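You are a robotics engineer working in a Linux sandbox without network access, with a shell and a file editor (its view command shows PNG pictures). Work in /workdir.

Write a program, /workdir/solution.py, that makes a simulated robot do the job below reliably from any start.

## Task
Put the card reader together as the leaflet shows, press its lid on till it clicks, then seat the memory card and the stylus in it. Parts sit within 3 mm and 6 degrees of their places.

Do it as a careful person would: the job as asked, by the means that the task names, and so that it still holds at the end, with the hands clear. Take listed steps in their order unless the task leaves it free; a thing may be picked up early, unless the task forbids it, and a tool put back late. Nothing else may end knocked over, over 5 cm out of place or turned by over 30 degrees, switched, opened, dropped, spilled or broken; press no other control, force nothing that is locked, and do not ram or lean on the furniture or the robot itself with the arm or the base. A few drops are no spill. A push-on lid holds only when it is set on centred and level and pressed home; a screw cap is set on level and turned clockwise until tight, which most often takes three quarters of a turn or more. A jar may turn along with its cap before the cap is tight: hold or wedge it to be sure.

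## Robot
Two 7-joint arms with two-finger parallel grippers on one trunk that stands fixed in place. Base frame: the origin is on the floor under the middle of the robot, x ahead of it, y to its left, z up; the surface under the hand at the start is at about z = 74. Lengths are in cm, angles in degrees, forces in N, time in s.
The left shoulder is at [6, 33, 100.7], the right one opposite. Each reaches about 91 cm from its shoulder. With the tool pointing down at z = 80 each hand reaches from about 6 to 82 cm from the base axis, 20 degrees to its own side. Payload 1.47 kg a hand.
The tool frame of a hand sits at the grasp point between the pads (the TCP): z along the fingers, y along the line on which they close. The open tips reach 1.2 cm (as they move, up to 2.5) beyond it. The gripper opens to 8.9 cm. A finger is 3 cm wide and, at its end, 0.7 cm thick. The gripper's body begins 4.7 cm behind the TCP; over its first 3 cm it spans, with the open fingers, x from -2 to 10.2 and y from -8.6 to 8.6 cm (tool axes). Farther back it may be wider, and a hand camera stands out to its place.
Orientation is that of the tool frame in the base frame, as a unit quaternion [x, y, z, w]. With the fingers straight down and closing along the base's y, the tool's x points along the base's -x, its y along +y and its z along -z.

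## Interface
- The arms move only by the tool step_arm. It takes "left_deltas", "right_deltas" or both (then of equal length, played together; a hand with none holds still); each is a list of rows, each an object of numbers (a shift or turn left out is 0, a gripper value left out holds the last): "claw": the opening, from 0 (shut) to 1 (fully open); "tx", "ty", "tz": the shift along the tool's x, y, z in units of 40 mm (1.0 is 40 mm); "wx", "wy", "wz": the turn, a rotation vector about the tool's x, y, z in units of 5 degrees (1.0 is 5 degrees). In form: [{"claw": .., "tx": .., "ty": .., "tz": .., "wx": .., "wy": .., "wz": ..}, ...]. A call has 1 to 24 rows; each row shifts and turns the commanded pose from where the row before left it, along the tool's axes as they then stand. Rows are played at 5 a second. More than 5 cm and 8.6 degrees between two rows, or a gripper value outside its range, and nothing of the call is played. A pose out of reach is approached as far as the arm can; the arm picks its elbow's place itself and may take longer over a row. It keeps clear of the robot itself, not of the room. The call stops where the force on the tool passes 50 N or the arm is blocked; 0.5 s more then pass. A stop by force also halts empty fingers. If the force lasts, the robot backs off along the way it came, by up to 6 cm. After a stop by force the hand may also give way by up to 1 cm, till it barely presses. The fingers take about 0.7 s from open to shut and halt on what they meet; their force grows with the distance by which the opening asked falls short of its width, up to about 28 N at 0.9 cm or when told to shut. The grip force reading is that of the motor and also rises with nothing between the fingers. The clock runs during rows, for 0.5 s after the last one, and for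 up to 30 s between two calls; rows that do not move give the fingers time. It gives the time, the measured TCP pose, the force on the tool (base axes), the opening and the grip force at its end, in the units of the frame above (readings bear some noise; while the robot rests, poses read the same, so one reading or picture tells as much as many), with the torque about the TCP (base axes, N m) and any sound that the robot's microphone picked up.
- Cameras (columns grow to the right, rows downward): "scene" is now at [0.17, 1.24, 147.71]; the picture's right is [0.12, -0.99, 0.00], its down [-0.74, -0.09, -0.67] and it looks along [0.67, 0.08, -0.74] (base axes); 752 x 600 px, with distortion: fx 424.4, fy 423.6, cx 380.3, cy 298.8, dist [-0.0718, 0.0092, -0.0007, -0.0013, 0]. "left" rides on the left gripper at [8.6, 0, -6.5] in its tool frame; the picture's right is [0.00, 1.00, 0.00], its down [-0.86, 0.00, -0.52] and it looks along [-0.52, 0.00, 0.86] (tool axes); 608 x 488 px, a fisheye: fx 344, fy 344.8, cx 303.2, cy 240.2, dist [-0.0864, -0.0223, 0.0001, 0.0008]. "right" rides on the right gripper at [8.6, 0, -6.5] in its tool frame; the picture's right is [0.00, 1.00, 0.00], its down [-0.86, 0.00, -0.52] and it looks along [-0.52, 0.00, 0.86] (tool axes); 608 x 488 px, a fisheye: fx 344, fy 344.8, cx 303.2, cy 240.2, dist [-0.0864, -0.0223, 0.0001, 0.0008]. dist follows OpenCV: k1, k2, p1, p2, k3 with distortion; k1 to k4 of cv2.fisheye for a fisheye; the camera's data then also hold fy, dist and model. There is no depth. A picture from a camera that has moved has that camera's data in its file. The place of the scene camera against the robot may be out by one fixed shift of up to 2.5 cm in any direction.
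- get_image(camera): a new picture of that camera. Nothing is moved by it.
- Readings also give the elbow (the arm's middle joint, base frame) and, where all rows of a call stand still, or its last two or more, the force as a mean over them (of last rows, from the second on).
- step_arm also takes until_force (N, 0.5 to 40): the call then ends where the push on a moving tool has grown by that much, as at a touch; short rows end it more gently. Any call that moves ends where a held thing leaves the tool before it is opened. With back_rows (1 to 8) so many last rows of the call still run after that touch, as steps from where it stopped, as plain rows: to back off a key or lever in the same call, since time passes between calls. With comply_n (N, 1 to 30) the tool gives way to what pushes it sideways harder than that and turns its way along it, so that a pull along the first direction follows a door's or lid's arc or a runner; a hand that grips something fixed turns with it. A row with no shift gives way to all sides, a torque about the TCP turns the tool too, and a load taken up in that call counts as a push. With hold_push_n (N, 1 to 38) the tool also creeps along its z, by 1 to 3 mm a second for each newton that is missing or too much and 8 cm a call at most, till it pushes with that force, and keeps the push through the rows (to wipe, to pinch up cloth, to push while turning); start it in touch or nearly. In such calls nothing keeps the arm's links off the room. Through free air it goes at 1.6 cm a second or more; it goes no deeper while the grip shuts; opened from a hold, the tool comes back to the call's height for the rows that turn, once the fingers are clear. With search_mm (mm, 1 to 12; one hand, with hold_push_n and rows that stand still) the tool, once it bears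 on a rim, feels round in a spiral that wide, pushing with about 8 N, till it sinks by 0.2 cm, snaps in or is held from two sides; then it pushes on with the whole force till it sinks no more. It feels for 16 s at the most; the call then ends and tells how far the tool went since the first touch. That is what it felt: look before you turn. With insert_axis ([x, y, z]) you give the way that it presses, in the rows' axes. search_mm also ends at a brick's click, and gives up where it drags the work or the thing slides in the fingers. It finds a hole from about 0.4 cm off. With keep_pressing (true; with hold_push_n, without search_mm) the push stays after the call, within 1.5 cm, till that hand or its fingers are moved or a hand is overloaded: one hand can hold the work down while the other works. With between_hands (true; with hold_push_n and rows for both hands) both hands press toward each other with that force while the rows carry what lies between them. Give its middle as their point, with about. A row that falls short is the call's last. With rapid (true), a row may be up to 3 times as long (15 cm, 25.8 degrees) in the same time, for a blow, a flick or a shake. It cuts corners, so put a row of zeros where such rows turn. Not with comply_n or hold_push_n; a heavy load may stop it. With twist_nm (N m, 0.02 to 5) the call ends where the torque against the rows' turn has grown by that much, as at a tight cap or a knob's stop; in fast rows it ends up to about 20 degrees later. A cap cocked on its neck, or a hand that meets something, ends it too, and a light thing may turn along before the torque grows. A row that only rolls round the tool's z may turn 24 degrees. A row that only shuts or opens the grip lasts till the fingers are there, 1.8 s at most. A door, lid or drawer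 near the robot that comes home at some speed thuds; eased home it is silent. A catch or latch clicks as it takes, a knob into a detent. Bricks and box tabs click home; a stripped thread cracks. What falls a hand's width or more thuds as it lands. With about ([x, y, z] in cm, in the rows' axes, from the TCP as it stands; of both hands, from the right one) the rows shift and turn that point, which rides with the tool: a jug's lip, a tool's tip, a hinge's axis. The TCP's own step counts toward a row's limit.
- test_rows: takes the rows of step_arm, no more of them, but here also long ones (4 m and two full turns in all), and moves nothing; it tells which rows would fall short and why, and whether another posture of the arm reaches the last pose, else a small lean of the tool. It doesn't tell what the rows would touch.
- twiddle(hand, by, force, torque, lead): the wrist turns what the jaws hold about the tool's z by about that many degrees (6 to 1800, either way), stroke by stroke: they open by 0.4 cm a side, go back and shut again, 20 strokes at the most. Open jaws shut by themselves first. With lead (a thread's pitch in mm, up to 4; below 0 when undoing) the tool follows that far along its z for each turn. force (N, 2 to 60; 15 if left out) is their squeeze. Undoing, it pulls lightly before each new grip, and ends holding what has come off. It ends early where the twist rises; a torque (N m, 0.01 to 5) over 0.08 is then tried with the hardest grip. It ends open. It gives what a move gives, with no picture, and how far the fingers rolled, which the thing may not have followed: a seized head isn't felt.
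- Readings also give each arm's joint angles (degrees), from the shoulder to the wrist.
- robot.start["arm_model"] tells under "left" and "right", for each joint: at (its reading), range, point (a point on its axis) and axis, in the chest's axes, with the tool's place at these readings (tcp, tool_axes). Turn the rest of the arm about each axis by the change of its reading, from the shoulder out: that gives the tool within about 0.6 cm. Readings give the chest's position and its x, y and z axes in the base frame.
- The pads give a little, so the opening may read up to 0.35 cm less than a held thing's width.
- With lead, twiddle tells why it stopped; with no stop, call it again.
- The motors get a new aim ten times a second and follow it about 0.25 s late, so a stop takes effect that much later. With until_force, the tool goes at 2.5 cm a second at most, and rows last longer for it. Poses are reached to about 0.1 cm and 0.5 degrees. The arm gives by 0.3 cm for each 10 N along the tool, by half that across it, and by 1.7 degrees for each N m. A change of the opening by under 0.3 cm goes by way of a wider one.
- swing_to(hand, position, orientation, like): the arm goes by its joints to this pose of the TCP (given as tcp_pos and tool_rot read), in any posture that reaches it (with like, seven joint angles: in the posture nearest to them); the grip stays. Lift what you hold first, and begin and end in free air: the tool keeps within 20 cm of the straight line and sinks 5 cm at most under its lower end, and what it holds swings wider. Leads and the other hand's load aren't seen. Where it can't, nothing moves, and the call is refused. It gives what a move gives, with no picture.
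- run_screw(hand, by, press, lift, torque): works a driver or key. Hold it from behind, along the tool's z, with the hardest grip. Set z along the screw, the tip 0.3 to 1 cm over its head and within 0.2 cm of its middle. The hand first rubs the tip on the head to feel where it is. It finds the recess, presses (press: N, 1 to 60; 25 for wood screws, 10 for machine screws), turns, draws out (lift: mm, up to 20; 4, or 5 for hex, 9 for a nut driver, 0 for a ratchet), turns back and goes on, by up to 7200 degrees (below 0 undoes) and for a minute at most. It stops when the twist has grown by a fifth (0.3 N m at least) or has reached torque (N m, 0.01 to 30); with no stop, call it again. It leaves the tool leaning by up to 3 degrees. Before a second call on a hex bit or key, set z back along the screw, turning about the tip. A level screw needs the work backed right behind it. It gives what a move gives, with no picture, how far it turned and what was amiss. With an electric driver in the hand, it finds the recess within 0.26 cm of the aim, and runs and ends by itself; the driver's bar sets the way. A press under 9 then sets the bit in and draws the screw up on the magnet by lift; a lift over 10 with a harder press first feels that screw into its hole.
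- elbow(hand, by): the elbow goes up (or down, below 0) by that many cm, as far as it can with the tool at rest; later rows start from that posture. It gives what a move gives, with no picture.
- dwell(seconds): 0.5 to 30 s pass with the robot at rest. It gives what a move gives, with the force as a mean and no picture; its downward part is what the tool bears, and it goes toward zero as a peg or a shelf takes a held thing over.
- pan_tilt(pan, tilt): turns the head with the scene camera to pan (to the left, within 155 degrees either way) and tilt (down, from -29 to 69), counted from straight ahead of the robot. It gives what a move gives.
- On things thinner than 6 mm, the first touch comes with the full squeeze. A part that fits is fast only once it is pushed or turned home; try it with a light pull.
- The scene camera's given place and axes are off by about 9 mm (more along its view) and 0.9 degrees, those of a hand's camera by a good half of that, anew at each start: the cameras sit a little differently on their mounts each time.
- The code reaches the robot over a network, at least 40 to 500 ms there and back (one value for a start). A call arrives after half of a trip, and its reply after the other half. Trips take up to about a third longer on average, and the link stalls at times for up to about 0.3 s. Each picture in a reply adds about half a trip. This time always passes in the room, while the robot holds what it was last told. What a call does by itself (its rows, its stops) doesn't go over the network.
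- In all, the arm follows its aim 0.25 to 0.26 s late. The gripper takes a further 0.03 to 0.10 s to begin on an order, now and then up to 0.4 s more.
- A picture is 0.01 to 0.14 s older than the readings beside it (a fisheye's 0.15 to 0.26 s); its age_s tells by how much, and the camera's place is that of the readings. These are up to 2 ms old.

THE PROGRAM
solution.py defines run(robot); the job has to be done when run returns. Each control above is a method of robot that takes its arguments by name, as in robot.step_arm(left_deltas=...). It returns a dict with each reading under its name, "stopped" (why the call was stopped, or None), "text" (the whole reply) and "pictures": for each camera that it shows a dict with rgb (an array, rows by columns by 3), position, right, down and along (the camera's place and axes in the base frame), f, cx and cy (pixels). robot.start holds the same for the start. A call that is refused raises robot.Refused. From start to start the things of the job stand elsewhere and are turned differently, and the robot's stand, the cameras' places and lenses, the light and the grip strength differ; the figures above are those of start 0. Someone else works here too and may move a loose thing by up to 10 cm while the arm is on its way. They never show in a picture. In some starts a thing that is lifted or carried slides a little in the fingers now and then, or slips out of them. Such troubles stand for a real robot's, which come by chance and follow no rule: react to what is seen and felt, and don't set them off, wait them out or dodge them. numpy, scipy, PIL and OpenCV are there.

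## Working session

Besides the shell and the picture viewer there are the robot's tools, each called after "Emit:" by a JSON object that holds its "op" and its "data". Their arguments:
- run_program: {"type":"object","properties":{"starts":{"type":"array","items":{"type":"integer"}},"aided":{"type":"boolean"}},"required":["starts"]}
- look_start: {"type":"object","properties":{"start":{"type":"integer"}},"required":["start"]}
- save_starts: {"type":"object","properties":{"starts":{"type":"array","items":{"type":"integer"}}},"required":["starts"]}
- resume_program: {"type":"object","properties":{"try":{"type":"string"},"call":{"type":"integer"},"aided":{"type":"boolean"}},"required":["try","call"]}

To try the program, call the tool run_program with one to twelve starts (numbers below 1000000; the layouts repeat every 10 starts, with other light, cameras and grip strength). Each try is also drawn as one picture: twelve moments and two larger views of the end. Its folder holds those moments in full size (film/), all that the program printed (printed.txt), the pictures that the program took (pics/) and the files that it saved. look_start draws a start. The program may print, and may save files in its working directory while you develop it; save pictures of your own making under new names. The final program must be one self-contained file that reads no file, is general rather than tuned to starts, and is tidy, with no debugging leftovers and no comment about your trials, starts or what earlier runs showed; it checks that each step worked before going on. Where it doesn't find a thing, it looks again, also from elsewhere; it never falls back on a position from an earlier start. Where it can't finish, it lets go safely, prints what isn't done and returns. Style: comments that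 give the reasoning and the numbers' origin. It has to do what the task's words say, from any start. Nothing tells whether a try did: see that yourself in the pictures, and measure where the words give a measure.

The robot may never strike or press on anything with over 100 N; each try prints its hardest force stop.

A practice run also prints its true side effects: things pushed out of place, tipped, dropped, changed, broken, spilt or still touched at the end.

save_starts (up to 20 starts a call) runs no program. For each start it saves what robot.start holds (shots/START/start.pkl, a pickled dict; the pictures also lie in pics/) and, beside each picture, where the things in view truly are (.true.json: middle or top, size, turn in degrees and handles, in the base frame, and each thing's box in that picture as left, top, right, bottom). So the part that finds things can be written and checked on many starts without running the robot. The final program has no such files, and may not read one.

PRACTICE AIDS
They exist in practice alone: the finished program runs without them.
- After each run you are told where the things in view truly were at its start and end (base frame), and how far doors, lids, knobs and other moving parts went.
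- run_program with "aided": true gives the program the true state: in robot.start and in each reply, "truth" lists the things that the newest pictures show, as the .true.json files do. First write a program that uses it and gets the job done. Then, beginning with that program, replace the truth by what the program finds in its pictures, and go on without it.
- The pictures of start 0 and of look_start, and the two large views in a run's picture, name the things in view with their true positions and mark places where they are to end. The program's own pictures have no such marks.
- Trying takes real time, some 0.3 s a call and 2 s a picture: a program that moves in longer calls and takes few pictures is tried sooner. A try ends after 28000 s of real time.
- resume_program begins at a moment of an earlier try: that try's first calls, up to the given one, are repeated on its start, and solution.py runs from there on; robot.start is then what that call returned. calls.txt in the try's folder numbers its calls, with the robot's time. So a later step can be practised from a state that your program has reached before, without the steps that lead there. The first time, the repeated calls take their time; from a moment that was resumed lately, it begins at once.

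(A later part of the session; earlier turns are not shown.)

```bash
cd /workdir; cat src/40_arm.py src/50_grasps.py
```

```text
# ---------------------------------------------------------------------------
# Room for the hand, and the reach of the arm
# ---------------------------------------------------------------------------
class Relief:
    """The height of all that stands on the table, on a grid of 1 mm.

    It is also kept widened by 1.5, 4.5 and 10 mm: for the least room that a
    finger needs, for ample room, and for the coarser points on the hand's body.
    """
    CORNER, CELL, SIZE = np.array([10.0, -75.0]), 0.1, (1500, 1150)

    def __init__(self, things, without=()):
        layers = []
        for shape, p in scene_of(things, without):
            for solid in shape.solids:
                a, b = apply(p, solid.edges[:, 0]), apply(p, solid.edges[:, 1])
                points = np.vstack([a + share * (b - a) for share in np.linspace(0, 1, 25)])
                z = points[:, 2]
                levels = np.linspace(z.min(), z.max(), min(25, int(np.ptp(z) / 0.2) + 2))
                layers += [(top, cv2.convexHull(self.cells(points[z >= low])))
                           for low, top in zip(levels, levels[1:])]
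        self.bare = np.full(self.SIZE, TABLE, np.float32)
        for top, outline in sorted(layers, key=lambda layer: layer[0]):
            cv2.fillConvexPoly(self.bare, outline, top)
        self.tight, self.ample, self.wide = (
            cv2.dilate(self.bare, cv2.getStructuringElement(cv2.MORPH_ELLIPSE, (n, n)))
            for n in (3, 9, 21))

    def cells(self, points):
        cells = np.round((points[..., :2] - self.CORNER) / self.CELL).astype(np.int32)
        return np.clip(cells, 0, np.array(self.SIZE[::-1], np.int32) - 1)

    def room(self, heights, poses, points):
        """For each pose, how far the lowest of the points stays above what is under it."""
        least = np.zeros(len(poses))
        for i in range(0, len(poses), 500):
            some = poses[i:i + 500].astype(np.float32)
            world = points.astype(np.float32) @ some[:, :3, :3].transpose(0, 2, 1)
            world += some[:, None, :3, 3]
            cells = self.cells(world)
            least[i:i + 500] = (world[..., 2] - heights[cells[..., 1], cells[..., 0]]).min(1)
        return least


def posture(shoulder, poses):
    """Stretch (cm), wrist bend and wrist twist (degrees) and wrist height for tool poses.

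    From the arm's model: upper arm 29.8 cm, forearm 35.1 cm with its axis 12.7 degrees
    under it, and a wrist 24.7 cm behind the TCP and 7.6 cm beside the tool's axis. The
    elbow is taken to be straight above the line from shoulder to wrist.
    """
    x, z = poses[..., :3, 0], poses[..., :3, 2]
    behind = poses[..., :3, 3] - 24.7 * z - shoulder
    wrist = behind
    for _ in range(4):
        stretch = norm(wrist, -1)
        along = unit(wrist)
        under = unit(along * along[..., 2:] - UP)
        cosine = (stretch ** 2 + 35.1 ** 2 - 29.8 ** 2) / (2 * 35.1 * stretch)
        droop = (np.arccos(np.clip(cosine, -1, 1)) + np.radians(12.7))[..., None]
        forearm = along * np.cos(droop) + under * np.sin(droop)
        beside = unit(forearm - z * (forearm * z).sum(-1, keepdims=True))
        wrist = behind - 7.6 * beside
    bend = np.degrees(np.arccos(np.clip((forearm * z).sum(-1), -1, 1)))
    # A wrist above the tool's axis that has flipped over counts as bent the other way.
    bend *= np.where((np.cross(forearm, z) * np.cross(along, -UP)).sum(-1) < -0.1, -1, 1)
    twist = np.degrees(np.arctan2(-(np.cross(beside, x) * z).sum(-1), (beside * x).sum(-1)))
    return norm(wrist, -1), bend, twist, wrist[..., 2] + shoulder[2]


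def strain(shoulder, poses):
    """A cost for how near the arm is to its limits in these poses; beyond them it is infinite."""
    stretch, bend, twist, height = posture(shoulder, poses)
    # Straight, the arm spans 64.9 cm; the last joint stops at 175 degrees, and the arm's
    # own choice of elbow moves that by up to 20; at no bend the wrist locks.
    fine = (stretch < 64.0) & (np.abs(twist) < 158) & (bend > 20) & (bend < 150)
    fine &= (height > TABLE + 12) & (stretch > 25)
    cost = (np.maximum(stretch - 59, 0) / 5) ** 2 + (np.maximum(np.abs(twist) - 140, 0) / 25) ** 2
    return np.where(fine, cost + (np.maximum(45 - bend, 0) / 25) ** 2, np.inf)


def attitude(yaw, lean=(0, 0, 0)):
    """The tool turned by yaw about the vertical, then leant by a rotation vector."""
    return spin(lean) @ rz(yaw) @ DOWN


def yaw_and_lean(p):
    lean = least_turn(-UP, p[:3, 2])
    return heading(-lean.T @ p[:3, 0]), turn_vector(lean)


def between(a, b, share):
    turn = turn_vector(b[:3, :3] @ a[:3, :3].T)
    return pose(a[:3, 3] + share * (b[:3, 3] - a[:3, 3]), spin(share * turn) @ a[:3, :3])


def line(a, b, step, turn_step=7.0):
    """Poses from a to b, evenly spaced."""
    shift, turn = norm(b[:3, 3] - a[:3, 3]), norm(turn_vector(b[:3, :3] @ a[:3, :3].T))
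    count = max(1, int(np.ceil(max(shift / step, turn / turn_step))))
    return [between(a, b, share) for share in np.arange(1, count + 1) / count]


def leg(a, b, turn, pace, relief, points):
    """Poses from a to b: up, across and down, just high enough for the points to clear all by 1.5 cm."""
    (yaw0, lean0), (_, lean1) = yaw_and_lean(a), yaw_and_lean(b)
    start, shift = a[:3, 3], (b - a)[:3, 3]
    count = int(max(norm(shift) / pace, (abs(turn) + norm(lean1 - lean0)) / 7.5)) + 1
    fine = np.array([pose(start + s * shift, attitude(yaw0 + s * turn, lean0 + s * (lean1 - lean0)))
                     for s in np.linspace(0, 1, 5 * count + 1)])
    needed = fine[:, 2, 3] + 1.5 - relief.room(relief.wide, fine, points)
    path = fine[::5].copy()
    # A straight slope will do where it is clear all along; else the way is level.
    if (needed > fine[:, 2, 3]).any():
        path[:, 2, 3] = np.maximum(path[:, 2, 3], needed.max())
    return line(a, path[0], 2.5) + list(path[1:]) + line(path[-1], b, 1.5)


class Trouble(Exception):
    """A step went wrong in a way that calls for a new look and a new plan."""


class Arm:
    """One arm with its gripper and camera."""

    def __init__(self, robot, side):
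        self.robot, self.side = robot, side
        self.sign = 1 if side == 'left' else -1
        self.read(robot.start)
        self.aim = self.tcp.copy()  # rows add up on the commanded pose, which no reading gives
        axes = np.array(robot.start['chest axes'])
        self.shoulder = robot.start['chest position'] + robot.start['arm_model'][side]['point'][0] @ axes
        self.mount = Mount()
        given = View(robot.start['pictures'][side], self.mount).given
        self.camera_on_tool = pose((inverse(self.tcp) @ given)[:3, 3], ry(-31.05) @ rz(90))
        self.load = None  # the name of what it holds, and its pose in the tool's frame
        self.width = 0.0  # of what it holds, between the pads

    def read(self, reply):
        self.reply = reply
        self.tcp = pose(reply[f'{self.side}_tcp_pos'],
                        Rotation.from_quat(reply[f'{self.side}_tool_rot']).as_matrix())
        self.opening = float(np.clip(reply[f'{self.side}_grip_width'], 0, FULL_OPENING))
        self.force = np.array(reply[f'{self.side}_wrist_force'])
        self.twist = self.sign * reply[f'{self.side}_joint angles'][6]

    def play(self, poses, opening=None, **options):
        """Goes through the poses, one a row. Returns why it ended early or short, if it did."""
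        for first in range(0, len(poses), 24):
            rows = []
            for p in poses[first:first + 24]:
                step = inverse(self.aim) @ p
                values = np.r_[step[:3, 3] / 4, turn_vector(step[:3, :3]) / 5]
                rows.append(dict(zip(('tx', 'ty', 'tz', 'wx', 'wy', 'wz'), values.tolist())))
                if opening is not None:
                    rows[-1]['claw'] = float(np.clip(opening / FULL_OPENING, 0, 1))
                self.aim = p
            self.read(self.robot.step_arm(**{f'{self.side}_deltas': rows}, **options))
            astray = (norm(self.tcp[:3, 3] - self.aim[:3, 3]) > 1.0
                      or norm(turn_vector(self.tcp[:3, :3].T @ self.aim[:3, :3])) > 4)
            if self.reply['stopped'] or astray or 'hold_push_n' in options:
                self.aim = self.tcp.copy()
                return self.reply['stopped'] or ('fell short' if astray else None)
        # Each move lands up to 1 mm off, partly by chance and partly by a lasting bias.
        # Going half the way to the reading learns the bias without chasing the chance.
        self.aim = between(self.aim, self.tcp, 0.5)
        return None

    def move(self, target, step=1.0, **options):
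        return self.play(line(self.aim, target, step), **options)

    def grip(self, opening):
        self.play([self.aim] * 3, opening)

    def holds(self):
        """The pads give, so that a held thing's width may read up to 0.35 cm short."""
        return self.opening > max(self.width - 0.45, 0.05)

    def points(self, opening=None):
        """Points on the hand and on its load, while the fingers go to another opening."""
        widths = sorted([self.opening, self.opening if opening is None else opening])
        points = list(hand_points(*np.round(widths, 1)))
        if self.load:
            points.append(apply(self.load[1], SHAPES[self.load[0]].points[::3]))
        return np.vstack(points)

    def travel(self, target, relief, opening=None):
        """Goes to a pose, over all that stands in the way."""
        def swing(a, b):
            return heading(b - self.shoulder) - heading(a - self.shoulder)

        def toll(way):
            way = np.array(way)
            return way[:, 2, 3].max() + 100 * (posture(self.shoulder, way)[0] > 64.4).mean()

        start, end, points = self.aim[:3, 3], target[:3, 3], self.points(opening)
        (yaw0, lean0), (yaw1, lean1) = yaw_and_lean(self.aim), yaw_and_lean(target)
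        pace = 3.0 if self.load else 4.2
        # Turn the way round that keeps the last joint off its stop.
        turn = posture(self.shoulder, target)[2] - self.twist + swing(start, end)
        turn += wrap(yaw1 - yaw0 - turn)
        way = leg(self.aim, target, turn, pace, relief, points)
        if toll(way) > max(start[2], end[2]) + 8:
            # The camera would swing over something tall: draw back, and turn where there is room.
            near = np.array([46, (start[1] + end[1]) / 2, TABLE + 12])
            first, last = swing(start, near), swing(near, end)
            stops = [self.aim, pose(near, attitude(yaw0 + first, lean0)),
                     pose(near, attitude(yaw1 - last, lean1)), target]
            detour = [p for a, b, by in zip(stops, stops[1:], (first, turn - first - last, last))
                      for p in leg(a, b, by, pace, relief, points)]
            way = min(way, detour, key=toll)
        stopped = self.play(way + [target] * 2, opening)  # two rows more, to come to rest
        if stopped:
            raise Trouble(f'the {self.side} arm did not arrive: {stopped}')

    def look(self):
        """A picture from the hand's camera, with the fingers marked as hiding part of it."""
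        view = View(self.robot.get_image(camera=self.side)['pictures'][self.side], self.mount)
        view.tool = view.given @ inverse(self.camera_on_tool)
        opening = round(self.opening, 2)
        view.hand = [(finger_shape(opening), view.tool), (knuckle_shape(opening), view.tool)]
        return view


def calibrate(views):
    """Finds how a hand's camera really sits, from its open fingers in these views."""
    # In the lightest pixels of all the pictures, only the fingers stay dark.
    view, mount = copy.copy(views[0]), views[0].mount
    view.show(np.max([v.image for v in views], 0))
    fingers, view.hand = Guess(*view.hand[0], [0.001] * 6), view.hand[1:]
    axes = view.camera[:3, :3]
    shifts = np.vstack([grid(1.6, 1.6, 0.16) + z * UP for z in np.arange(-2.8, 2.9, 0.2)])
    found = best_pose([view], fingers.shape, [fingers.pose], shifts @ axes.T, gap=4)[1]
    mount.error = mount.error @ pose((fingers.pose - found)[:3, 3] @ axes)
    # The fingers' model is rougher than the fit takes it to be, by about a factor of three.
    mount.certainty = fit([fingers], [view], (8, 4, 2, 2), mounts=[mount])[6:, 6:] / 9


def recalibrate(views, things):
    """Refines the cameras' seats and the things together: all pictures must agree on them."""
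    guesses = {}
    for name in things.keys() - {'leaflet'}:
        flat = laid_flat(name, things[name])
        guesses[name] = (Guess(SHAPES[name], things[name], [1, 1, 1, 5, 5, 5]) if flat is None
                         else Guess(SHAPES[name], flat, FLAT))
    fit(list(guesses.values()), views, (4, 2, 1.5), scene_of(things, guesses),
        {view.mount: None for view in views}, 200)
    things.update({name: guess.pose for name, guess in guesses.items()})


# ---------------------------------------------------------------------------
# Grasps, and plans that lead from where a part lies to where it belongs
# ---------------------------------------------------------------------------
# Pairs of faces to hold a part by: their middle, the axis across them, the width between
# them, their half sizes, and by how many degrees the fingers may come off the part's top.
ACROSS = {'x': rz(90), 'y': np.eye(3), 'z': rx(90)}
FACES = {
    'shell': [((0, 0, 0.8), 'y', 5.0, (2.0, 0.4), 45)],
    'board': [((-0.2, 1.2, 0.95), 'y', 0.78, (1.5, 0.63), 45),
              ((-0.2, 1.2, 0.95), 'x', 3.0, (0.39, 0.63), 45)],
    'battery': [((0, 0, 0.9), 'y', 2.8, (1.2, 0.9), 180), ((0, 0, 0.9), 'x', 2.4, (1.4, 0.9), 180),
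                ((0, 0, 0.9), 'z', 1.8, (1.2, 1.4), 180)],
    'sleeve': [((0, 0, 1.4), 'y', 1.1, (0, 1.4), 180), ((0, 0, 1.4), 'z', 2.8, (0.35, 0.5), 0)],
    'button': [((0, 0, 1.05), 'y', 1.28, (0, 1.05), 180), ((0, 0, 1.1), 'z', 2.2, (0.35, 0.45), 0)],
    'pipe': [((0, 0, 1.2), 'y', 0.98, (0, 1.1), 180), ((0, 0, 1.2), 'z', 2.4, (0.3, 0.35), 0)],
    'lid': [((0, 0, 1.6), 'y', 5.6, (2.0, 0.8), 45)],
    'card': [((0, 0, 1.6), 'y', 0.21, (1.2, 1.6), 45), ((0, 0, 1.6), 'x', 2.4, (0.1, 1.6), 105)],
    'stylus': [((0, 0, 6.1), 'y', 2.1, (1.04, 0.78), 120), ((0, 0, 6.1), 'x', 2.68, (0.75, 0.78), 120),
               ((0, 0, 4.35), 'y', 1.4, (0.62, 0.6), 105), ((0, 0, 4.35), 'x', 1.4, (0.62, 0.6), 105),
               ((0, 0, 3.45), 'z', 6.9, (0.2, 0.2), 180)],
}
DEPTHS = np.r_[0.28, 0.36, np.arange(0.5, 2.4, 0.18)]  # of the finger tips past a face's near edge
GAP = 0.35  # between each pad and the part before the fingers close


class Grasps:
    """The ways to hold a part: the tool's pose in the part's frame, the width and a cost."""

    def __init__(self, name):
        shape = SHAPES[name]
        found = []
        for middle, axis, width, (a, b), slant in FACES[name]:
            frame = pose(middle, ACROSS[axis])
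            face = np.unique(np.stack(np.meshgrid(np.linspace(-a, a, 21), [0.0], np.linspace(-b, b, 21)),
                                      -1).reshape(-1, 3), axis=0)
            beside = apply(inverse(frame), np.vstack([shape.points, shape.corners]))
            beside = beside[np.abs(beside[:, 1]) > width / 2 + 0.04]
            tip = tip_depth(width)
            for angle in range(-slant, min(slant + 1, 180), 15):
                rot = ry(angle) @ DOWN
                flat, rest = face @ rot, beside @ rot
                for aside, depth in itertools.product(np.arange(-5, 6) * 0.4, DEPTHS):
                    at = np.array([aside, 0, flat[:, 2].min() + depth - tip])
                    cost = self.cost(flat - at, rest - at, width)
                    if np.isfinite(cost):
                        found += [(frame @ pose(rot @ at, rot @ rz(flip)), width, cost + 0.1 * abs(aside))
                                  for flip in ((0,) if name in ROUND and axis == 'y' else (0, 180))]
        self.poses, self.widths, self.costs = (np.array(column) for column in zip(*found))

    @staticmethod
    def cost(face, rest, width):
        """A grasp is the better, the deeper and longer the face lies between the pads."""
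        tip, h = tip_depth(width), width / 2 + GAP
        x, y, z = np.abs(rest[:, 0]), np.abs(rest[:, 1]), rest[:, 2]
        if ((x < 1.62) & (y < h + 0.84) & (z < tip + 0.1)
                | (x < 0.85) & (y < h + 1.52) & (z < tip - 0.86) | (x < 2) & (z < tip - 3.6)).any():
            return np.inf
        inside = np.minimum(PAD - np.abs(face[:, 0]), tip - face[:, 2])
        if inside.max() < 0.2:
            return np.inf
        span = norm(np.ptp(face[inside > 0.05], axis=0))
        return 0.8 / min(inside.max(), 1.2) + 1.0 / np.clip(span, 0.1, 2.0)


grasps_of = functools.lru_cache(None)(Grasps)


def hand_costs(arms, tools, width, relief, watched):
    """For each arm and tool pose, a cost of holding something this wide there.

    watched: the other hand is to look on from its own side.
    """
    tilt = np.degrees(np.arccos(np.clip(-tools[:, 2, 2], -1, 1)))
    roll = np.degrees(np.arcsin(np.clip(np.abs(tools[:, 2, 1]), 0, 1)))
    # The finger tips' lowest corner is a quick first test against the table.
    lowest = tools[:, 2, 3] + tip_depth(width) * tools[:, 2, 2] - 1.52 * np.abs(tools[:, 2, 0])
    costs = np.full((len(arms), len(tools)), np.inf)
    some = np.flatnonzero((tilt < 68) & (roll < 30) & (lowest > TABLE + 0.08))
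    tools = tools[some]
    cost = np.array([strain(arm.shoulder, tools) for arm in arms])
    cost += (tilt[some] / 40) ** 2 + (roll[some] / 20) ** 2
    tips, links, body = hand_points(width, width + 2 * GAP)
    if watched:
        # It looks best along the line on which these fingers close.
        cost += 0.7 * tools[:, 0, 1] ** 2
        sideways = body[::3] @ tools[:, 1, :3].T
        for row, arm in zip(cost, arms):
            row[(arm.sign * sideways).min(0, initial=0) < -8] = np.inf
    for heights, points, need, price in ((relief.wide, body, 0.8, np.inf),
                                         (relief.tight, tips, 0.08, np.inf),
                                         (relief.ample, links, 0.3, np.inf),
                                         (relief.ample, tips, 0.25, 0.6)):
        left = np.flatnonzero(np.isfinite(cost).any(0))
        cost[:, left[relief.room(heights, tools[left], points) < need]] += price
    costs[:, some] = cost
    return costs


def grasp_costs(name, p, arms, relief, watched=False):
    """For each arm and grasp: the least cost of holding a part that lies at p, and the tool's pose."""
    grasps, turns = grasps_of(name), p @ np.array(SYMMETRIES[name])
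    if name in REVERSIBLE and abs(p[2, 2]) < 0.7:
        turns = np.vstack([turns, end_over_end(name, turns)])
    tools = (turns[:, None] @ grasps.poses).reshape(-1, 4, 4)
    widths = np.tile(grasps.widths, len(turns))
    costs = np.zeros((len(arms), len(tools)))
    for width in np.unique(widths):
        costs[:, widths == width] = hand_costs(arms, tools[widths == width], width, relief, watched)
    costs = costs.reshape(len(arms), len(turns), -1)
    tools = tools.reshape(len(turns), -1, 4, 4)
    return costs.min(1), tools[costs.argmin(1), np.arange(tools.shape[1])]


class Move:
    """One pick and set-down: the arm, the grasp and its width, the part's first and last pose."""

    def __init__(self, name, arms, here, there, more=0.0, final=False):
        grasps = grasps_of(name)
        total = here[0] + there[0] + grasps.costs
        k, g = np.unravel_index(total.argmin(), total.shape)
        self.cost = total[k, g] + 2.0 + more  # each move is one more chance to drop the part
        self.arm, self.width, self.final = arms[k], grasps.widths[g], final
        self.grasp = grasps.poses[g]
        self.start, self.goal = (end[1][k, g] @ inverse(self.grasp) for end in (here, there))


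def rests_at(name, spot):
    """The ways in which a part can be put down at a spot on the table."""
    return [resting(name, rz(yaw) @ rest, spot) for rest in RESTS[name] for yaw in range(0, 360, 30)
            if yaw == 0 or name not in ROUND or abs(rest[2, 2]) < 0.5]


def plan(name, p, goals, spot, arms, relief, direct=True):
    """The first move of the cheapest way from p to one of the (pose, added cost) goals, or None.

    Where no one grasp serves at both ends, or no direct way is wanted, the way leads
    through one or two rests on the table at the free spot.
    """
    here = grasp_costs(name, p, arms, relief)
    ends = [(grasp_costs(name, goal, arms, relief, name != 'shell'), more) for goal, more in goals]

    def cheapest(moves):
        return min(moves, key=lambda move: move.cost)

    def finish(start):
        return cheapest(Move(name, arms, start, end, more, True) for end, more in ends)

    moves = [finish(here)] if direct else []
    if not moves or moves[0].cost > 8:
        rests = [grasp_costs(name, rest, arms, relief) for rest in rests_at(name, spot)]
        to_go = [finish(rest).cost for rest in rests]
        to_go = [min([cost] + [Move(name, arms, rest, other, more).cost
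                               for other, more in zip(rests, to_go) if more < cost - 2])
                 for rest, cost in zip(rests, to_go)]
        # A part that is only in the way may go to a rest with no known way on.
        moves += [Move(name, arms, here, rest, more if direct else min(more, 30))
                  for rest, more in zip(rests, to_go)]
    return cheapest(moves) if np.isfinite(cheapest(moves).cost) else None
```

```bash
cd /workdir; cat src/60_cell.py src/35_finding.py
```

```text
# ---------------------------------------------------------------------------
# Keeping track of the things on the table
# ---------------------------------------------------------------------------
# In the leaflet's order: the part that takes each one up, its place there, and how far
# above that place it first meets something.
SEATS = {
    'board': ('shell', (-1.4, 0, 0.7), 0.6),
    'battery': ('shell', (2.9, -0.8, 0.3), 0.58),
    'sleeve': ('shell', (*SLEEVE_AT, 0.3), 0.58),
    'button': ('board', (-1.3, -0.8, 0.55), 0.56),
    'pipe': ('board', (0.8, -0.9, 0.16), 0.64),
    'lid': ('shell', (0, 0, 0.3), 0.9),
    'card': ('lid', (*CARD_AT, 0.56), 1.84),
    'stylus': ('sleeve', (0, 0, 0), 2.8),
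}
STEPS = ('shell',) + tuple(SEATS)
# Things that are easy to tell come first; what they cover is not searched for the rest.
SEARCH_ORDER = HOLDERS + ('lid', 'battery', 'board', 'button', 'pipe', 'card', 'sleeve', 'stylus',
                          'shell')
SEEN = 0.42  # a right fit finds 0.5 to 0.9 of its edges, a fit to something else under 0.4
# Table points for the two hands to look at; a picture from 24 cm covers about 40 by 30 cm.
SURVEY = [(48, 32), (48, 8), (72, 10), (72, 34), (48, -28), (50, -6), (74, -6), (74, -28)]
CLOSER_SURVEY = [(36, 20), (60, 22), (60, 46), (82, 22), (84, 4), (36, -16), (62, -16), (60, -42),
                 (84, -18)]


def nearest_alike(name, p, like):
    """Of the poses that look the same as p, the one that is turned least against another."""
    if name in REVERSIBLE and p[:3, 2] @ like[:3, 2] < 0:
        p = end_over_end(name, p)
    if name in ROUND:
        return pose(p[:3, 3], least_turn(like[:3, 2], p[:3, 2]) @ like[:3, :3])
    return max((p @ turn for turn in SYMMETRIES[name]),
               key=lambda q: np.trace(q[:3, :3].T @ like[:3, :3]))


class Cell:
    """The two arms and what is known of the table."""

    def __init__(self, robot):
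        self.robot = robot
        self.arms = [Arm(robot, 'left'), Arm(robot, 'right')]
        self.things = {}  # the pose of each thing, as last seen
        self.lost = set(SEARCH_ORDER)  # things whose pose is unknown or no longer to be trusted
        self.seated = []  # the parts of the reader so far

    def other(self, arm):
        return self.arms[1 - self.arms.index(arm)]

    def standing(self, *without):
        """The things that are not in a hand."""
        held = tuple(arm.load[0] for arm in self.arms if arm.load)
        return {name: p for name, p in self.things.items() if name not in without + held}

    def relief(self, *without):
        return Relief(self.standing(*without))

    def park(self, arm):
        """Out to the side and up, clear of the other arm and of the scene camera's view."""
        place = pose([39, 47 * arm.sign, TABLE + 24], attitude(110 * arm.sign))
        if norm(arm.aim[:3, 3] - place[:3, 3]) > 2:
            arm.travel(place, self.relief())

    def look_at(self, point, distance=24):
        """A picture of a table point, by the nearer empty hand and as much from above as may be."""
        point = np.array([point[0], point[1], TABLE])
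        arm = min((arm for arm in self.arms if not arm.load), key=lambda a: -a.sign * point[1])
        self.park(self.other(arm))
        outward = unit(np.cross(point - arm.shoulder, UP))
        sight = ry(-19) @ UP  # the middle of what the fingers leave of the picture
        tools, costs = [], []
        for yaw, slope in itertools.product(range(0, 360, 30), range(0, 61, 10)):
            ray = spin(slope * outward) @ -UP
            rot = least_turn(attitude(yaw) @ sight, ray) @ attitude(yaw)
            tools.append(pose(point - distance * ray - rot @ arm.camera_on_tool[:3, 3], rot))
            costs.append((slope / 20) ** 2 + abs(wrap(yaw - yaw_and_lean(arm.aim)[0])) / 200)
        tools, relief = np.array(tools), self.relief()
        costs += strain(arm.shoulder, tools)
        costs[relief.room(relief.wide, tools, arm.points(FULL_OPENING) * 1.1) < 3] = np.inf
        if not np.isfinite(costs.min()):
            return []
        arm.travel(tools[costs.argmin()], relief, FULL_OPENING)
        return [arm.look()]

    def survey(self):
        """The first look round: the leaflet to keep clear of, the cameras' seats, then all parts."""
        for arm in self.arms:
            self.park(arm)
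        leaflet = find_leaflet(View(self.robot.get_image(camera='scene')['pictures']['scene'], Mount()))
        if leaflet is not None:
            self.things['leaflet'] = leaflet
        views = [view for point in SURVEY for view in self.look_at(point)]
        for arm in self.arms:
            calibrate([view for view in views if view.mount is arm.mount])
        if leaflet is not None:
            self.things['leaflet'] = refine_leaflet(leaflet, views)
        self.review(views)
        recalibrate(views, self.things)
        if self.lost & set(STEPS):
            views += [view for point in CLOSER_SURVEY for view in self.look_at(point, 20)]
        self.review(views)

    def search(self, name):
        """Looks for a thing round the place where it was last seen, then all over the table."""
        rounds = [(SURVEY, 24), (CLOSER_SURVEY, 20)]
        if name in self.things:
            x, y = centre_of(name, self.things[name])[:2]
            rounds.insert(0, ([(x - 2, y + 6), (x + 2, y - 6)], 20))
        views = []
        for points, distance in rounds:
            views += [view for point in points for view in self.look_at(point, distance)]
            self.review(views)
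            if name not in self.lost:
                return
        raise Trouble(f'the {name} is nowhere to be seen')

    def review(self, views):
        """Checks the known parts against new pictures, and looks in them for the lost things."""
        if self.seated:
            self.follow_reader(views)
        for name in STEPS:
            if name in self.standing() and name not in self.lost:
                self.check(name, views)
        for name in SEARCH_ORDER:
            if name in self.lost and name not in self.seated:
                guess = find(name, views, self.standing(*self.lost))
                if guess:
                    self.things[name] = guess.pose
                    self.lost.discard(name)

    def check(self, name, views):
        """Measures a part again, if it is in sight, and notes whether it has left its place."""
        covered = 'lid' in self.seated and name in STEPS[:STEPS.index('lid')]
        near = sharpest(views, centre_of(name, self.things[name]), self.things, name, 2)
        if covered or not near or name == self.landmark() or name == 'shell' and self.seated:
            return
        guess = measure(name, self.things[name], near, self.standing())
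        if guess.in_sight < 30:
            return
        if guess.agreement > SEEN:
            self.things[name] = guess.pose
        elif guess.agreement < 0.3:
            self.lost.add(name)
        if name in self.seated and (name in self.lost or not self.in_seat(name, slack=2)):
            self.seated.remove(name)

    def landmark(self):
        """The part by which the reader is best told."""
        return next((name for name in ('lid', 'board', 'shell') if name in self.seated), None)

    def move_reader(self, name, p):
        """Takes all of the reader along to a new pose of one of its parts, flat on the table."""
        was = self.things[name]
        turn = rz(heading(p[:3, 0]) - heading(was[:3, 0]))
        change = pose([*p[:2, 3], was[2, 3]], turn) @ pose(-was[:3, 3])
        for part in self.seated:
            self.things[part] = change @ self.things[part]

    def follow_reader(self, views):
        """Finds the reader again, should it have been pushed."""
        name = self.landmark()
        near = sharpest(views, centre_of(name, self.things[name]), self.things, name, 2)
        guess = measure(name, self.things[name], near, self.standing()) if near else None
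        if guess and guess.agreement < SEEN + 0.1 or name in self.lost:
            self.lost.add(name)
            guess = find(name, views, self.standing(*self.seated, *self.lost))
        if guess:
            self.move_reader(name, guess.pose)
            self.lost.discard(name)

    def seat(self, name):
        host, at, _ = SEATS[name]
        frame = self.things['shell' if host in ROUND else host]
        return pose(apply(self.things[host], at), rz(heading(frame[:3, 0])))

    def misfit(self, name):
        """How far a part is from its seat: sideways and upward (cm), tilted and turned (degrees)."""
        p = self.things[name]
        off = inverse(nearest_alike(name, self.seat(name), p)) @ p
        return (norm(off[:2, 3]), off[2, 3], angle_between(off[:3, 2], UP),
                abs(heading(off[:3, 0])))

    def in_seat(self, name, slack=1):
        """Within two thirds of the task's 3 mm; parts lean in their play by nearly its 6 degrees."""
        return (np.abs(self.misfit(name)) < slack * np.array([0.2, 0.2, 6, 4.5])).all()

    def free_spot(self, wish, room, *without):
        """The spot nearest to a wish, in easy reach of both hands, with that much room round it."""
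        spots = grid(9, 24, 1.0) + [49, 0, TABLE]
        points = np.vstack([apply(p, shape.points[::5]) for shape, p in scene_of(self.standing(*without))])
        free = np.array([norm(points[:, :2] - spot[:2], 1).min() for spot in spots])
        return spots[np.argmin(norm(spots[:, :2] - wish[:2], 1) + 4 * np.maximum(room - free, 0))]


# ---------------------------------------------------------------------------
# Finding things: blobs of the right colour say where, edges say how it lies.
# ---------------------------------------------------------------------------
FLAT = [3, 3, 0.01, 0.01, 0.01, 20]  # slack of a thing that rests on the table
ROUND = ('sleeve', 'button', 'pipe')
REVERSIBLE = ('sleeve', 'pipe')  # both ends are alike
HOLDERS = ('stand', 'rack', 'cradle', 'card holder')

# Hue (degrees), saturation and brightness against the table, with a margin round
# what the parts show in light and shade.
LOOKS = {
    'battery': ((195, 240), (0.28, 1), (0.3, 9)),
    'board': ((95, 145), (0.17, 1), (0.3, 1.3)),
    'pipe': ((136, 165), (0.2, 1), (0.4, 9)),
    'button': ((-15, 9), (0.42, 1), (0.4, 9)),
    'sleeve': ((29, 60), (0.25, 1), (0.3, 9)),
    'card': ((31, 60), (0.3, 1), (0.4, 9)),
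    'stylus': ((-60, 300), (0, 0.45), (0, 0.42)),
    'lid': ((-60, 300), (0, 0.16), (1.27, 9)),
    'shell': ((-60, 300), (0, 0.2), (0.3, 0.8)),
    **dict.fromkeys(HOLDERS, ((9, 28), (0.3, 1), (0.25, 9))),
}

# The ways a thing can come to rest on the table, the likeliest first.
RESTS = {name: [np.eye(3)] for name in SHAPES}
RESTS.update({name: [np.eye(3), ry(90)] for name in ROUND})
RESTS['button'] += [rx(180)]
RESTS['battery'] += [rx(90), ry(90)]
RESTS['card'] = [rx(-90), rx(90)]
RESTS['stylus'] = [rx(90), rx(180)]
# Turns that leave a part the same, as far as the leaflet shows.
SYMMETRIES = {name: [np.eye(4)] for name in SHAPES}
SYMMETRIES.update({name: [pose(rot=rz(a)) for a in range(0, 360, 15)] for name in ROUND})
SYMMETRIES.update({name: [np.eye(4), pose(rot=rz(180))] for name in ('battery', 'stylus')})
# Ways to stand that need something to lean on.
PROPPED = {'card': [np.eye(3)], 'stylus': [np.eye(3)] + [rx(90) @ rz(a) for a in (45, 90, 135)]}


def resting(name, rot, xy):
    """The pose in which a thing, so turned, rests on the table with its middle at xy."""
    shape = SHAPES[name]
    centre = rot @ shape.centre
    return pose([xy[0] - centre[0], xy[1] - centre[1], TABLE - (shape.corners @ rot[2]).min()], rot)


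def centre_of(name, p):
    return apply(p, SHAPES[name].centre)


def end_over_end(name, p):
    return p @ pose(2 * SHAPES[name].centre, rx(180))


def laid_flat(name, p):
    """The pose at rest on the table that is within the error of measurement of p, or None."""
    rot, centre = p[:3, :3], centre_of(name, p)
    if name in ROUND and abs(rot[2, 2]) < 0.5:  # on its side, any side is as good as another
        rot = rot @ rz(heading(-rot[2]))
    for rest, turn in itertools.product(RESTS[name], SYMMETRIES[name]):
        top = rot @ turn[:3, :3] @ rest[2]
        flat = resting(name, least_turn(top, UP) @ rot, centre)
        tolerance = max(6, 18 / SHAPES[name].radius)  # for small things, 3 mm at their ends
        if angle_between(top, UP) < tolerance and centre[2] - centre_of(name, flat)[2] < 0.3:
            return flat
    return None


def scene_of(things, without=()):
    return [(SHAPES[name], p) for name, p in things.items() if name not in without]


def within_work_area(points):
    """Ahead of the robot, and not much beyond the reach of its hands."""
    x, y = points[..., 0], points[..., 1]
    return (x > 25) & (np.abs(y) < 58) & (np.hypot(x, y) < 95)


def grid(reach_x, reach_y, step):
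    x, y = (np.arange(-round(r / step), round(r / step) + 1) * step for r in (reach_x, reach_y))
    return np.stack(np.meshgrid(x, y, [0.0]), -1).reshape(-1, 3)


def shift_scores(view, shape, p, shifts, others=(), gap=2.0):
    """For each shift of a pose, the share of the shape's edges that the picture bears out."""
    outline = Outline(view, shape, p, others, most=110)
    if len(outline.points) < 10:
        return np.zeros(len(shifts))
    uv = view.project(apply(p, outline.points) + shifts[:, None])
    step = (view.sample(uv + gap * outline.across, view.tones)
            - view.sample(uv - gap * outline.across, view.tones))
    share = outline.response(step) / (0.1 + 0.5 * outline.expected)
    return (np.clip(share, -0.3, 1) * view.inside(uv)).mean(1)


def best_pose(views, shape, poses, shifts, others=(), gap=2.0, toll=0.0):
    """The best score among all these poses and shifts, and that pose.

    toll is taken off the score for each cm from the first pose, which wins a near tie so.
    """
    best = (-np.inf, None)
    for p in poses:
        scores = np.mean([shift_scores(v, shape, p, shifts, others, gap) for v in views], 0)
        swing = norm(apply(p, shape.corners) - apply(poses[0], shape.corners), 1).max()
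        scores -= toll * (norm(shifts, 1) + swing)
        if scores.max() > best[0]:
            best = (scores.max(), shifted(p, shifts[scores.argmax()]))
    return best


def blobs(view, name, things):
    """Patches of a thing's colour that no known thing explains: place and area (cm2) of each."""
    hue, saturation, value = cv2.split(cv2.cvtColor(cv2.blur(view.image, (2, 2)), cv2.COLOR_RGB2HSV))
    if name == 'shell':  # grey on grey: it is only darker than the table right beside it
        around = cv2.medianBlur(np.clip(100 * value, 1, 255).astype(np.uint8), 121)
        value = 100 * value / around
    mask = np.ones(hue.shape, bool)
    for channel, (low, high) in zip(((hue + 60) % 360 - 60, saturation, value), LOOKS[name]):
        mask &= (channel >= low) & (channel <= high)
    uv = np.argwhere(mask)[:, ::-1].astype(float)
    uv = uv[view.inside(uv, 8)]
    uv = uv[within_work_area(view.on_level(uv, TABLE + 1))]
    which = look_through(view, scene_of(things, [name]) + view.hand, view.rays(uv))[2]
    known = [n for n in things if n != name]
    # What lies in the shell or stands in a holder may be seen against either.
    see_through = [-1] + [i for i, n in enumerate(known)
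                          if name not in HOLDERS + ('shell',) and n in HOLDERS + ('shell',)]
    u, v = uv[np.isin(which, see_through)].astype(int).T
    mask = np.zeros(hue.shape, np.uint8)
    mask[v, u] = 1
    mask = cv2.morphologyEx(mask, cv2.MORPH_CLOSE, np.ones((9, 9) if name == 'shell' else (3, 3)))
    mask = cv2.morphologyEx(mask, cv2.MORPH_OPEN, np.ones((5, 5) if name == 'stylus' else (3, 3)))
    _, _, stats, middles = cv2.connectedComponentsWithStats(mask)
    found = []
    for area, uv in zip(stats[1:, cv2.CC_STAT_AREA], middles[1:]):
        at = view.on_level(uv, TABLE + 1)
        found.append((uv, area * (norm(at - view.camera[:3, 3]) / view.focal[0]) ** 2))
    return found


def sharpest(views, point, things, name, count=3):
    """The views that see a point from nearest, with nothing but low things in the way."""
    def distance(view):
        to = point - view.camera[:3, 3]
        around = unit(to + grid(1, 1, 1) * min(SHAPES[name].radius, 3))
        tall = [(SHAPES[n], p) for n, p in things.items() if n in ('leaflet', 'stand') and n != name]
        hidden = look_through(view, tall + view.hand, around)[0] < norm(to) - 1
        hidden |= ~view.inside(view.project(view.camera[:3, 3] + around), 10)
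        return norm(to) * (1 + 2 * hidden.mean()) if hidden.mean() < 0.7 else np.inf

    ranked = sorted((distance(v), i) for i, v in enumerate(views))
    return [views[i] for d, i in ranked[:count] if d < 1.8 * ranked[0][0]]


def measure(name, p, views, things, reaches=(5, 3, 2, 1.5)):
    """Fits a thing freely; if it turns out to rest on the table, again as resting on it."""
    shape, others = SHAPES[name], scene_of(things, [name])
    guess = Guess(shape, p, [1, 1, 0.5, 8, 8, 10] if len(views) > 1 else [1, 1, 0.1, 2, 2, 10])
    fit([guess], views, reaches, others)
    if laid_flat(name, guess.pose) is not None:
        flat = Guess(shape, laid_flat(name, guess.pose), FLAT)
        fit([flat], views, reaches[1:], others)
        if flat.agreement > 0.85 * guess.agreement or flat.centre[2] > guess.centre[2] + 0.1:
            guess = flat
    if name == 'card':
        guess.pose = with_label_in_front(guess.pose, views, others)
    elif name == 'button':
        guess.pose = with_bore_at_foot(guess.pose, views, others)
    elif name in REVERSIBLE and guess.pose[2, 2] < 0:
        guess.pose = end_over_end(name, guess.pose)
    return guess


def with_bore_at_foot(p, views, others):
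    """The button's pose, reversed if its seam, 5.5 mm from the bored end, shows at the other."""
    def seam(q):
        strength = []
        for view in views:
            eye = apply(inverse(q), view.camera[:3, 3])
            around = np.radians(heading(eye) + np.linspace(-45, 45, 19))
            z, around = np.meshgrid(np.linspace(0.3, 0.8, 21), around, indexing='ij')
            points = apply(q, np.stack([0.64 * np.cos(around), 0.64 * np.sin(around), z], -1))
            to = points[10] - view.camera[:3, 3]
            uv = view.project(points)
            seen = (look_through(view, others + view.hand, unit(to))[0] > norm(to, 1) + 0.3)
            seen &= view.inside(uv[10])
            if seen.mean() > 0.5:
                light = view.sample(uv)[:, seen, 0]
                # A line 1 mm darker or lighter than both its sides, within 1.5 mm of its place.
                ridge = 2 * light[4:-4] - light[:-8] - light[8:]
                strength.append(np.abs(ridge / light[4:-4]).mean(1).max() / norm(eye))
        return sum(strength)

    # Standing on its bore is how it comes, so only a plain seam overturns that.
    other = end_over_end('button', p)
    return other if seam(other) > seam(p) * (1.6 if p[2, 2] > 0.7 else 1.1) else p


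def with_label_in_front(p, views, others):
    """The card's pose, turned round if its label shows on the other face."""
    label = apply(p, grid(0.8, 0.4, 0.2) @ rx(90).T + [0, 0, 2.5])
    vote = 0.0
    for view in views:
        to = label - view.camera[:3, 3]
        uv = view.project(label)
        seen = (look_through(view, others + view.hand, unit(to))[0] > norm(to, 1)) & view.inside(uv)
        facing = unit(to.mean(0)) @ p[:3, 1]
        if abs(facing) > 0.2 and seen.mean() > 0.5:
            # The share of yellow is about 0.7 on the bare card and 0.1 on the label.
            vote += facing * (0.4 - np.median(view.sample(uv[seen][None], view.tones)[..., 2]))
    return p if vote >= 0 else p @ pose(rot=rz(180))


def identify(name, view, uv, views, things):
    """The best fit of a thing to a blob, over all the ways in which it may lie there."""
    shape, others = SHAPES[name], scene_of(things, [name])
    eye = view.camera[:3, 3]
    views = sharpest(views, view.on_level(uv, TABLE + 1), things, name)
    leeway = 0.25 + 0.35 * shape.radius
    starts = []
    for rest in RESTS[name] + PROPPED.get(name, []):
        # Turn in steps that move the thing's ends by half a centimetre.
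        yaws = np.arange(0, 360, min(30, np.degrees(0.5 / shape.radius)))
        if name in HOLDERS or name == 'battery' or name in ROUND:
            yaws = yaws[yaws < (1 if name in ROUND and abs(rest[2, 2]) > 0.5 else 180)]
        # The stylus's blob is its head.
        mark = [0, 0, 5.7] if name == 'stylus' else shape.centre
        poses = [resting(name, rz(yaw) @ rest, [0, 0]) for yaw in yaws]
        poses = [shifted(p, view.on_level(uv, apply(p, mark)[2]) - apply(p, mark)) for p in poses]
        starts.append(best_pose([view], shape, poses, grid(leeway, leeway, 0.22), others))
    fits = []
    for score, p in starts:
        if score < 0.75 * max(s for s, _ in starts) or not views:
            continue
        if name not in HOLDERS:
            # It may lie on something: try it higher up along the line of sight, and tipped.
            ray = eye - centre_of(name, p)
            p = best_pose(views, shape, [p], np.arange(0, 4, 0.15)[:, None] * ray / ray[2], others)[1]
            tips = [np.r_[0, 0, 0, np.radians(t)] for t in grid(1, 1, 1) * 11]
            nearby = np.vstack([grid(0.4, 0.4, 0.2) + [0, 0, z] for z in (-0.25, 0, 0.25, 0.5)])
            p = best_pose(views, shape, [nudged(p, t, centre_of(name, p)) for t in tips],
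                          nearby, others)[1]
        fits.append(measure(name, p, views, things))
    return max(fits, key=lambda g: g.agreement, default=None)


# Area in cm2 of each thing's blob as the hands see it from above and aslant.
AREAS = {'battery': 8, 'board': 14, 'pipe': 2.3, 'button': 3, 'sleeve': 2.6, 'card': 3, 'stylus': 7,
         'lid': 55, 'shell': 45, 'stand': 30, 'rack': 28, 'card holder': 10, 'cradle': 15}


def find(name, views, things):
    """Looks for a thing all over these views. Returns its best fit, or None."""
    if name == 'card' and 'card holder' in things:  # the likeliest place first
        p = with_label_in_front(raised(things['card holder'], 0.4), views, scene_of(things, [name]))
        near = sharpest(views, centre_of(name, p), things, name)
        guess = measure(name, p, near, things) if near else None
        if guess and guess.agreement > 0.52:
            return guess
    leads = []
    for view in views:
        for uv, area in blobs(view, name, things):
            odd = abs(np.log(area / AREAS[name]))
            if odd < 1.5:
                distance = norm(view.on_level(uv, TABLE + 1) - view.camera[:3, 3])
                leads.append((odd + distance / 20, view, uv))
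    fits, tried = [], []
    for _, view, uv in sorted(leads, key=lambda lead: lead[0]):
        at = view.on_level(uv, TABLE + 1)
        if len(tried) < 6 and sum(norm(at - other) < 3 for other in tried) < 2:
            tried.append(at)
            guess = identify(name, view, uv, views, things)
            if guess is not None and guess.agreement > 0.4:
                fits.append(guess)
                if guess.agreement > (0.7 if name in ROUND else 0.52):
                    break
    return max(fits, key=lambda g: g.agreement, default=None)


def find_leaflet(view):
    """The leaflet's pose from the scene picture; it stands behind the parts, facing the robot."""
    poses = [pose([80, 0, TABLE], rz(yaw)) for yaw in range(-146, -30, 4)]
    score, p = best_pose([view], SHAPES['leaflet'], poses, grid(30, 45, 1.5), gap=5)
    return p if score > 0.3 else None


def refine_leaflet(p, views):
    """The scene camera's place may be 2.5 cm out; the hands' pictures tell better."""
    shape = SHAPES['leaflet']
    turns = [p @ pose(rot=rz(a)) for a in (0, -2, 2, -4, 4, -6, 6)]
    guess = Guess(shape, best_pose(views, shape, turns, grid(5, 5, 0.4), gap=4, toll=0.005)[1], FLAT)
    fit([guess], views, (10, 6, 3))
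    return guess.pose
```

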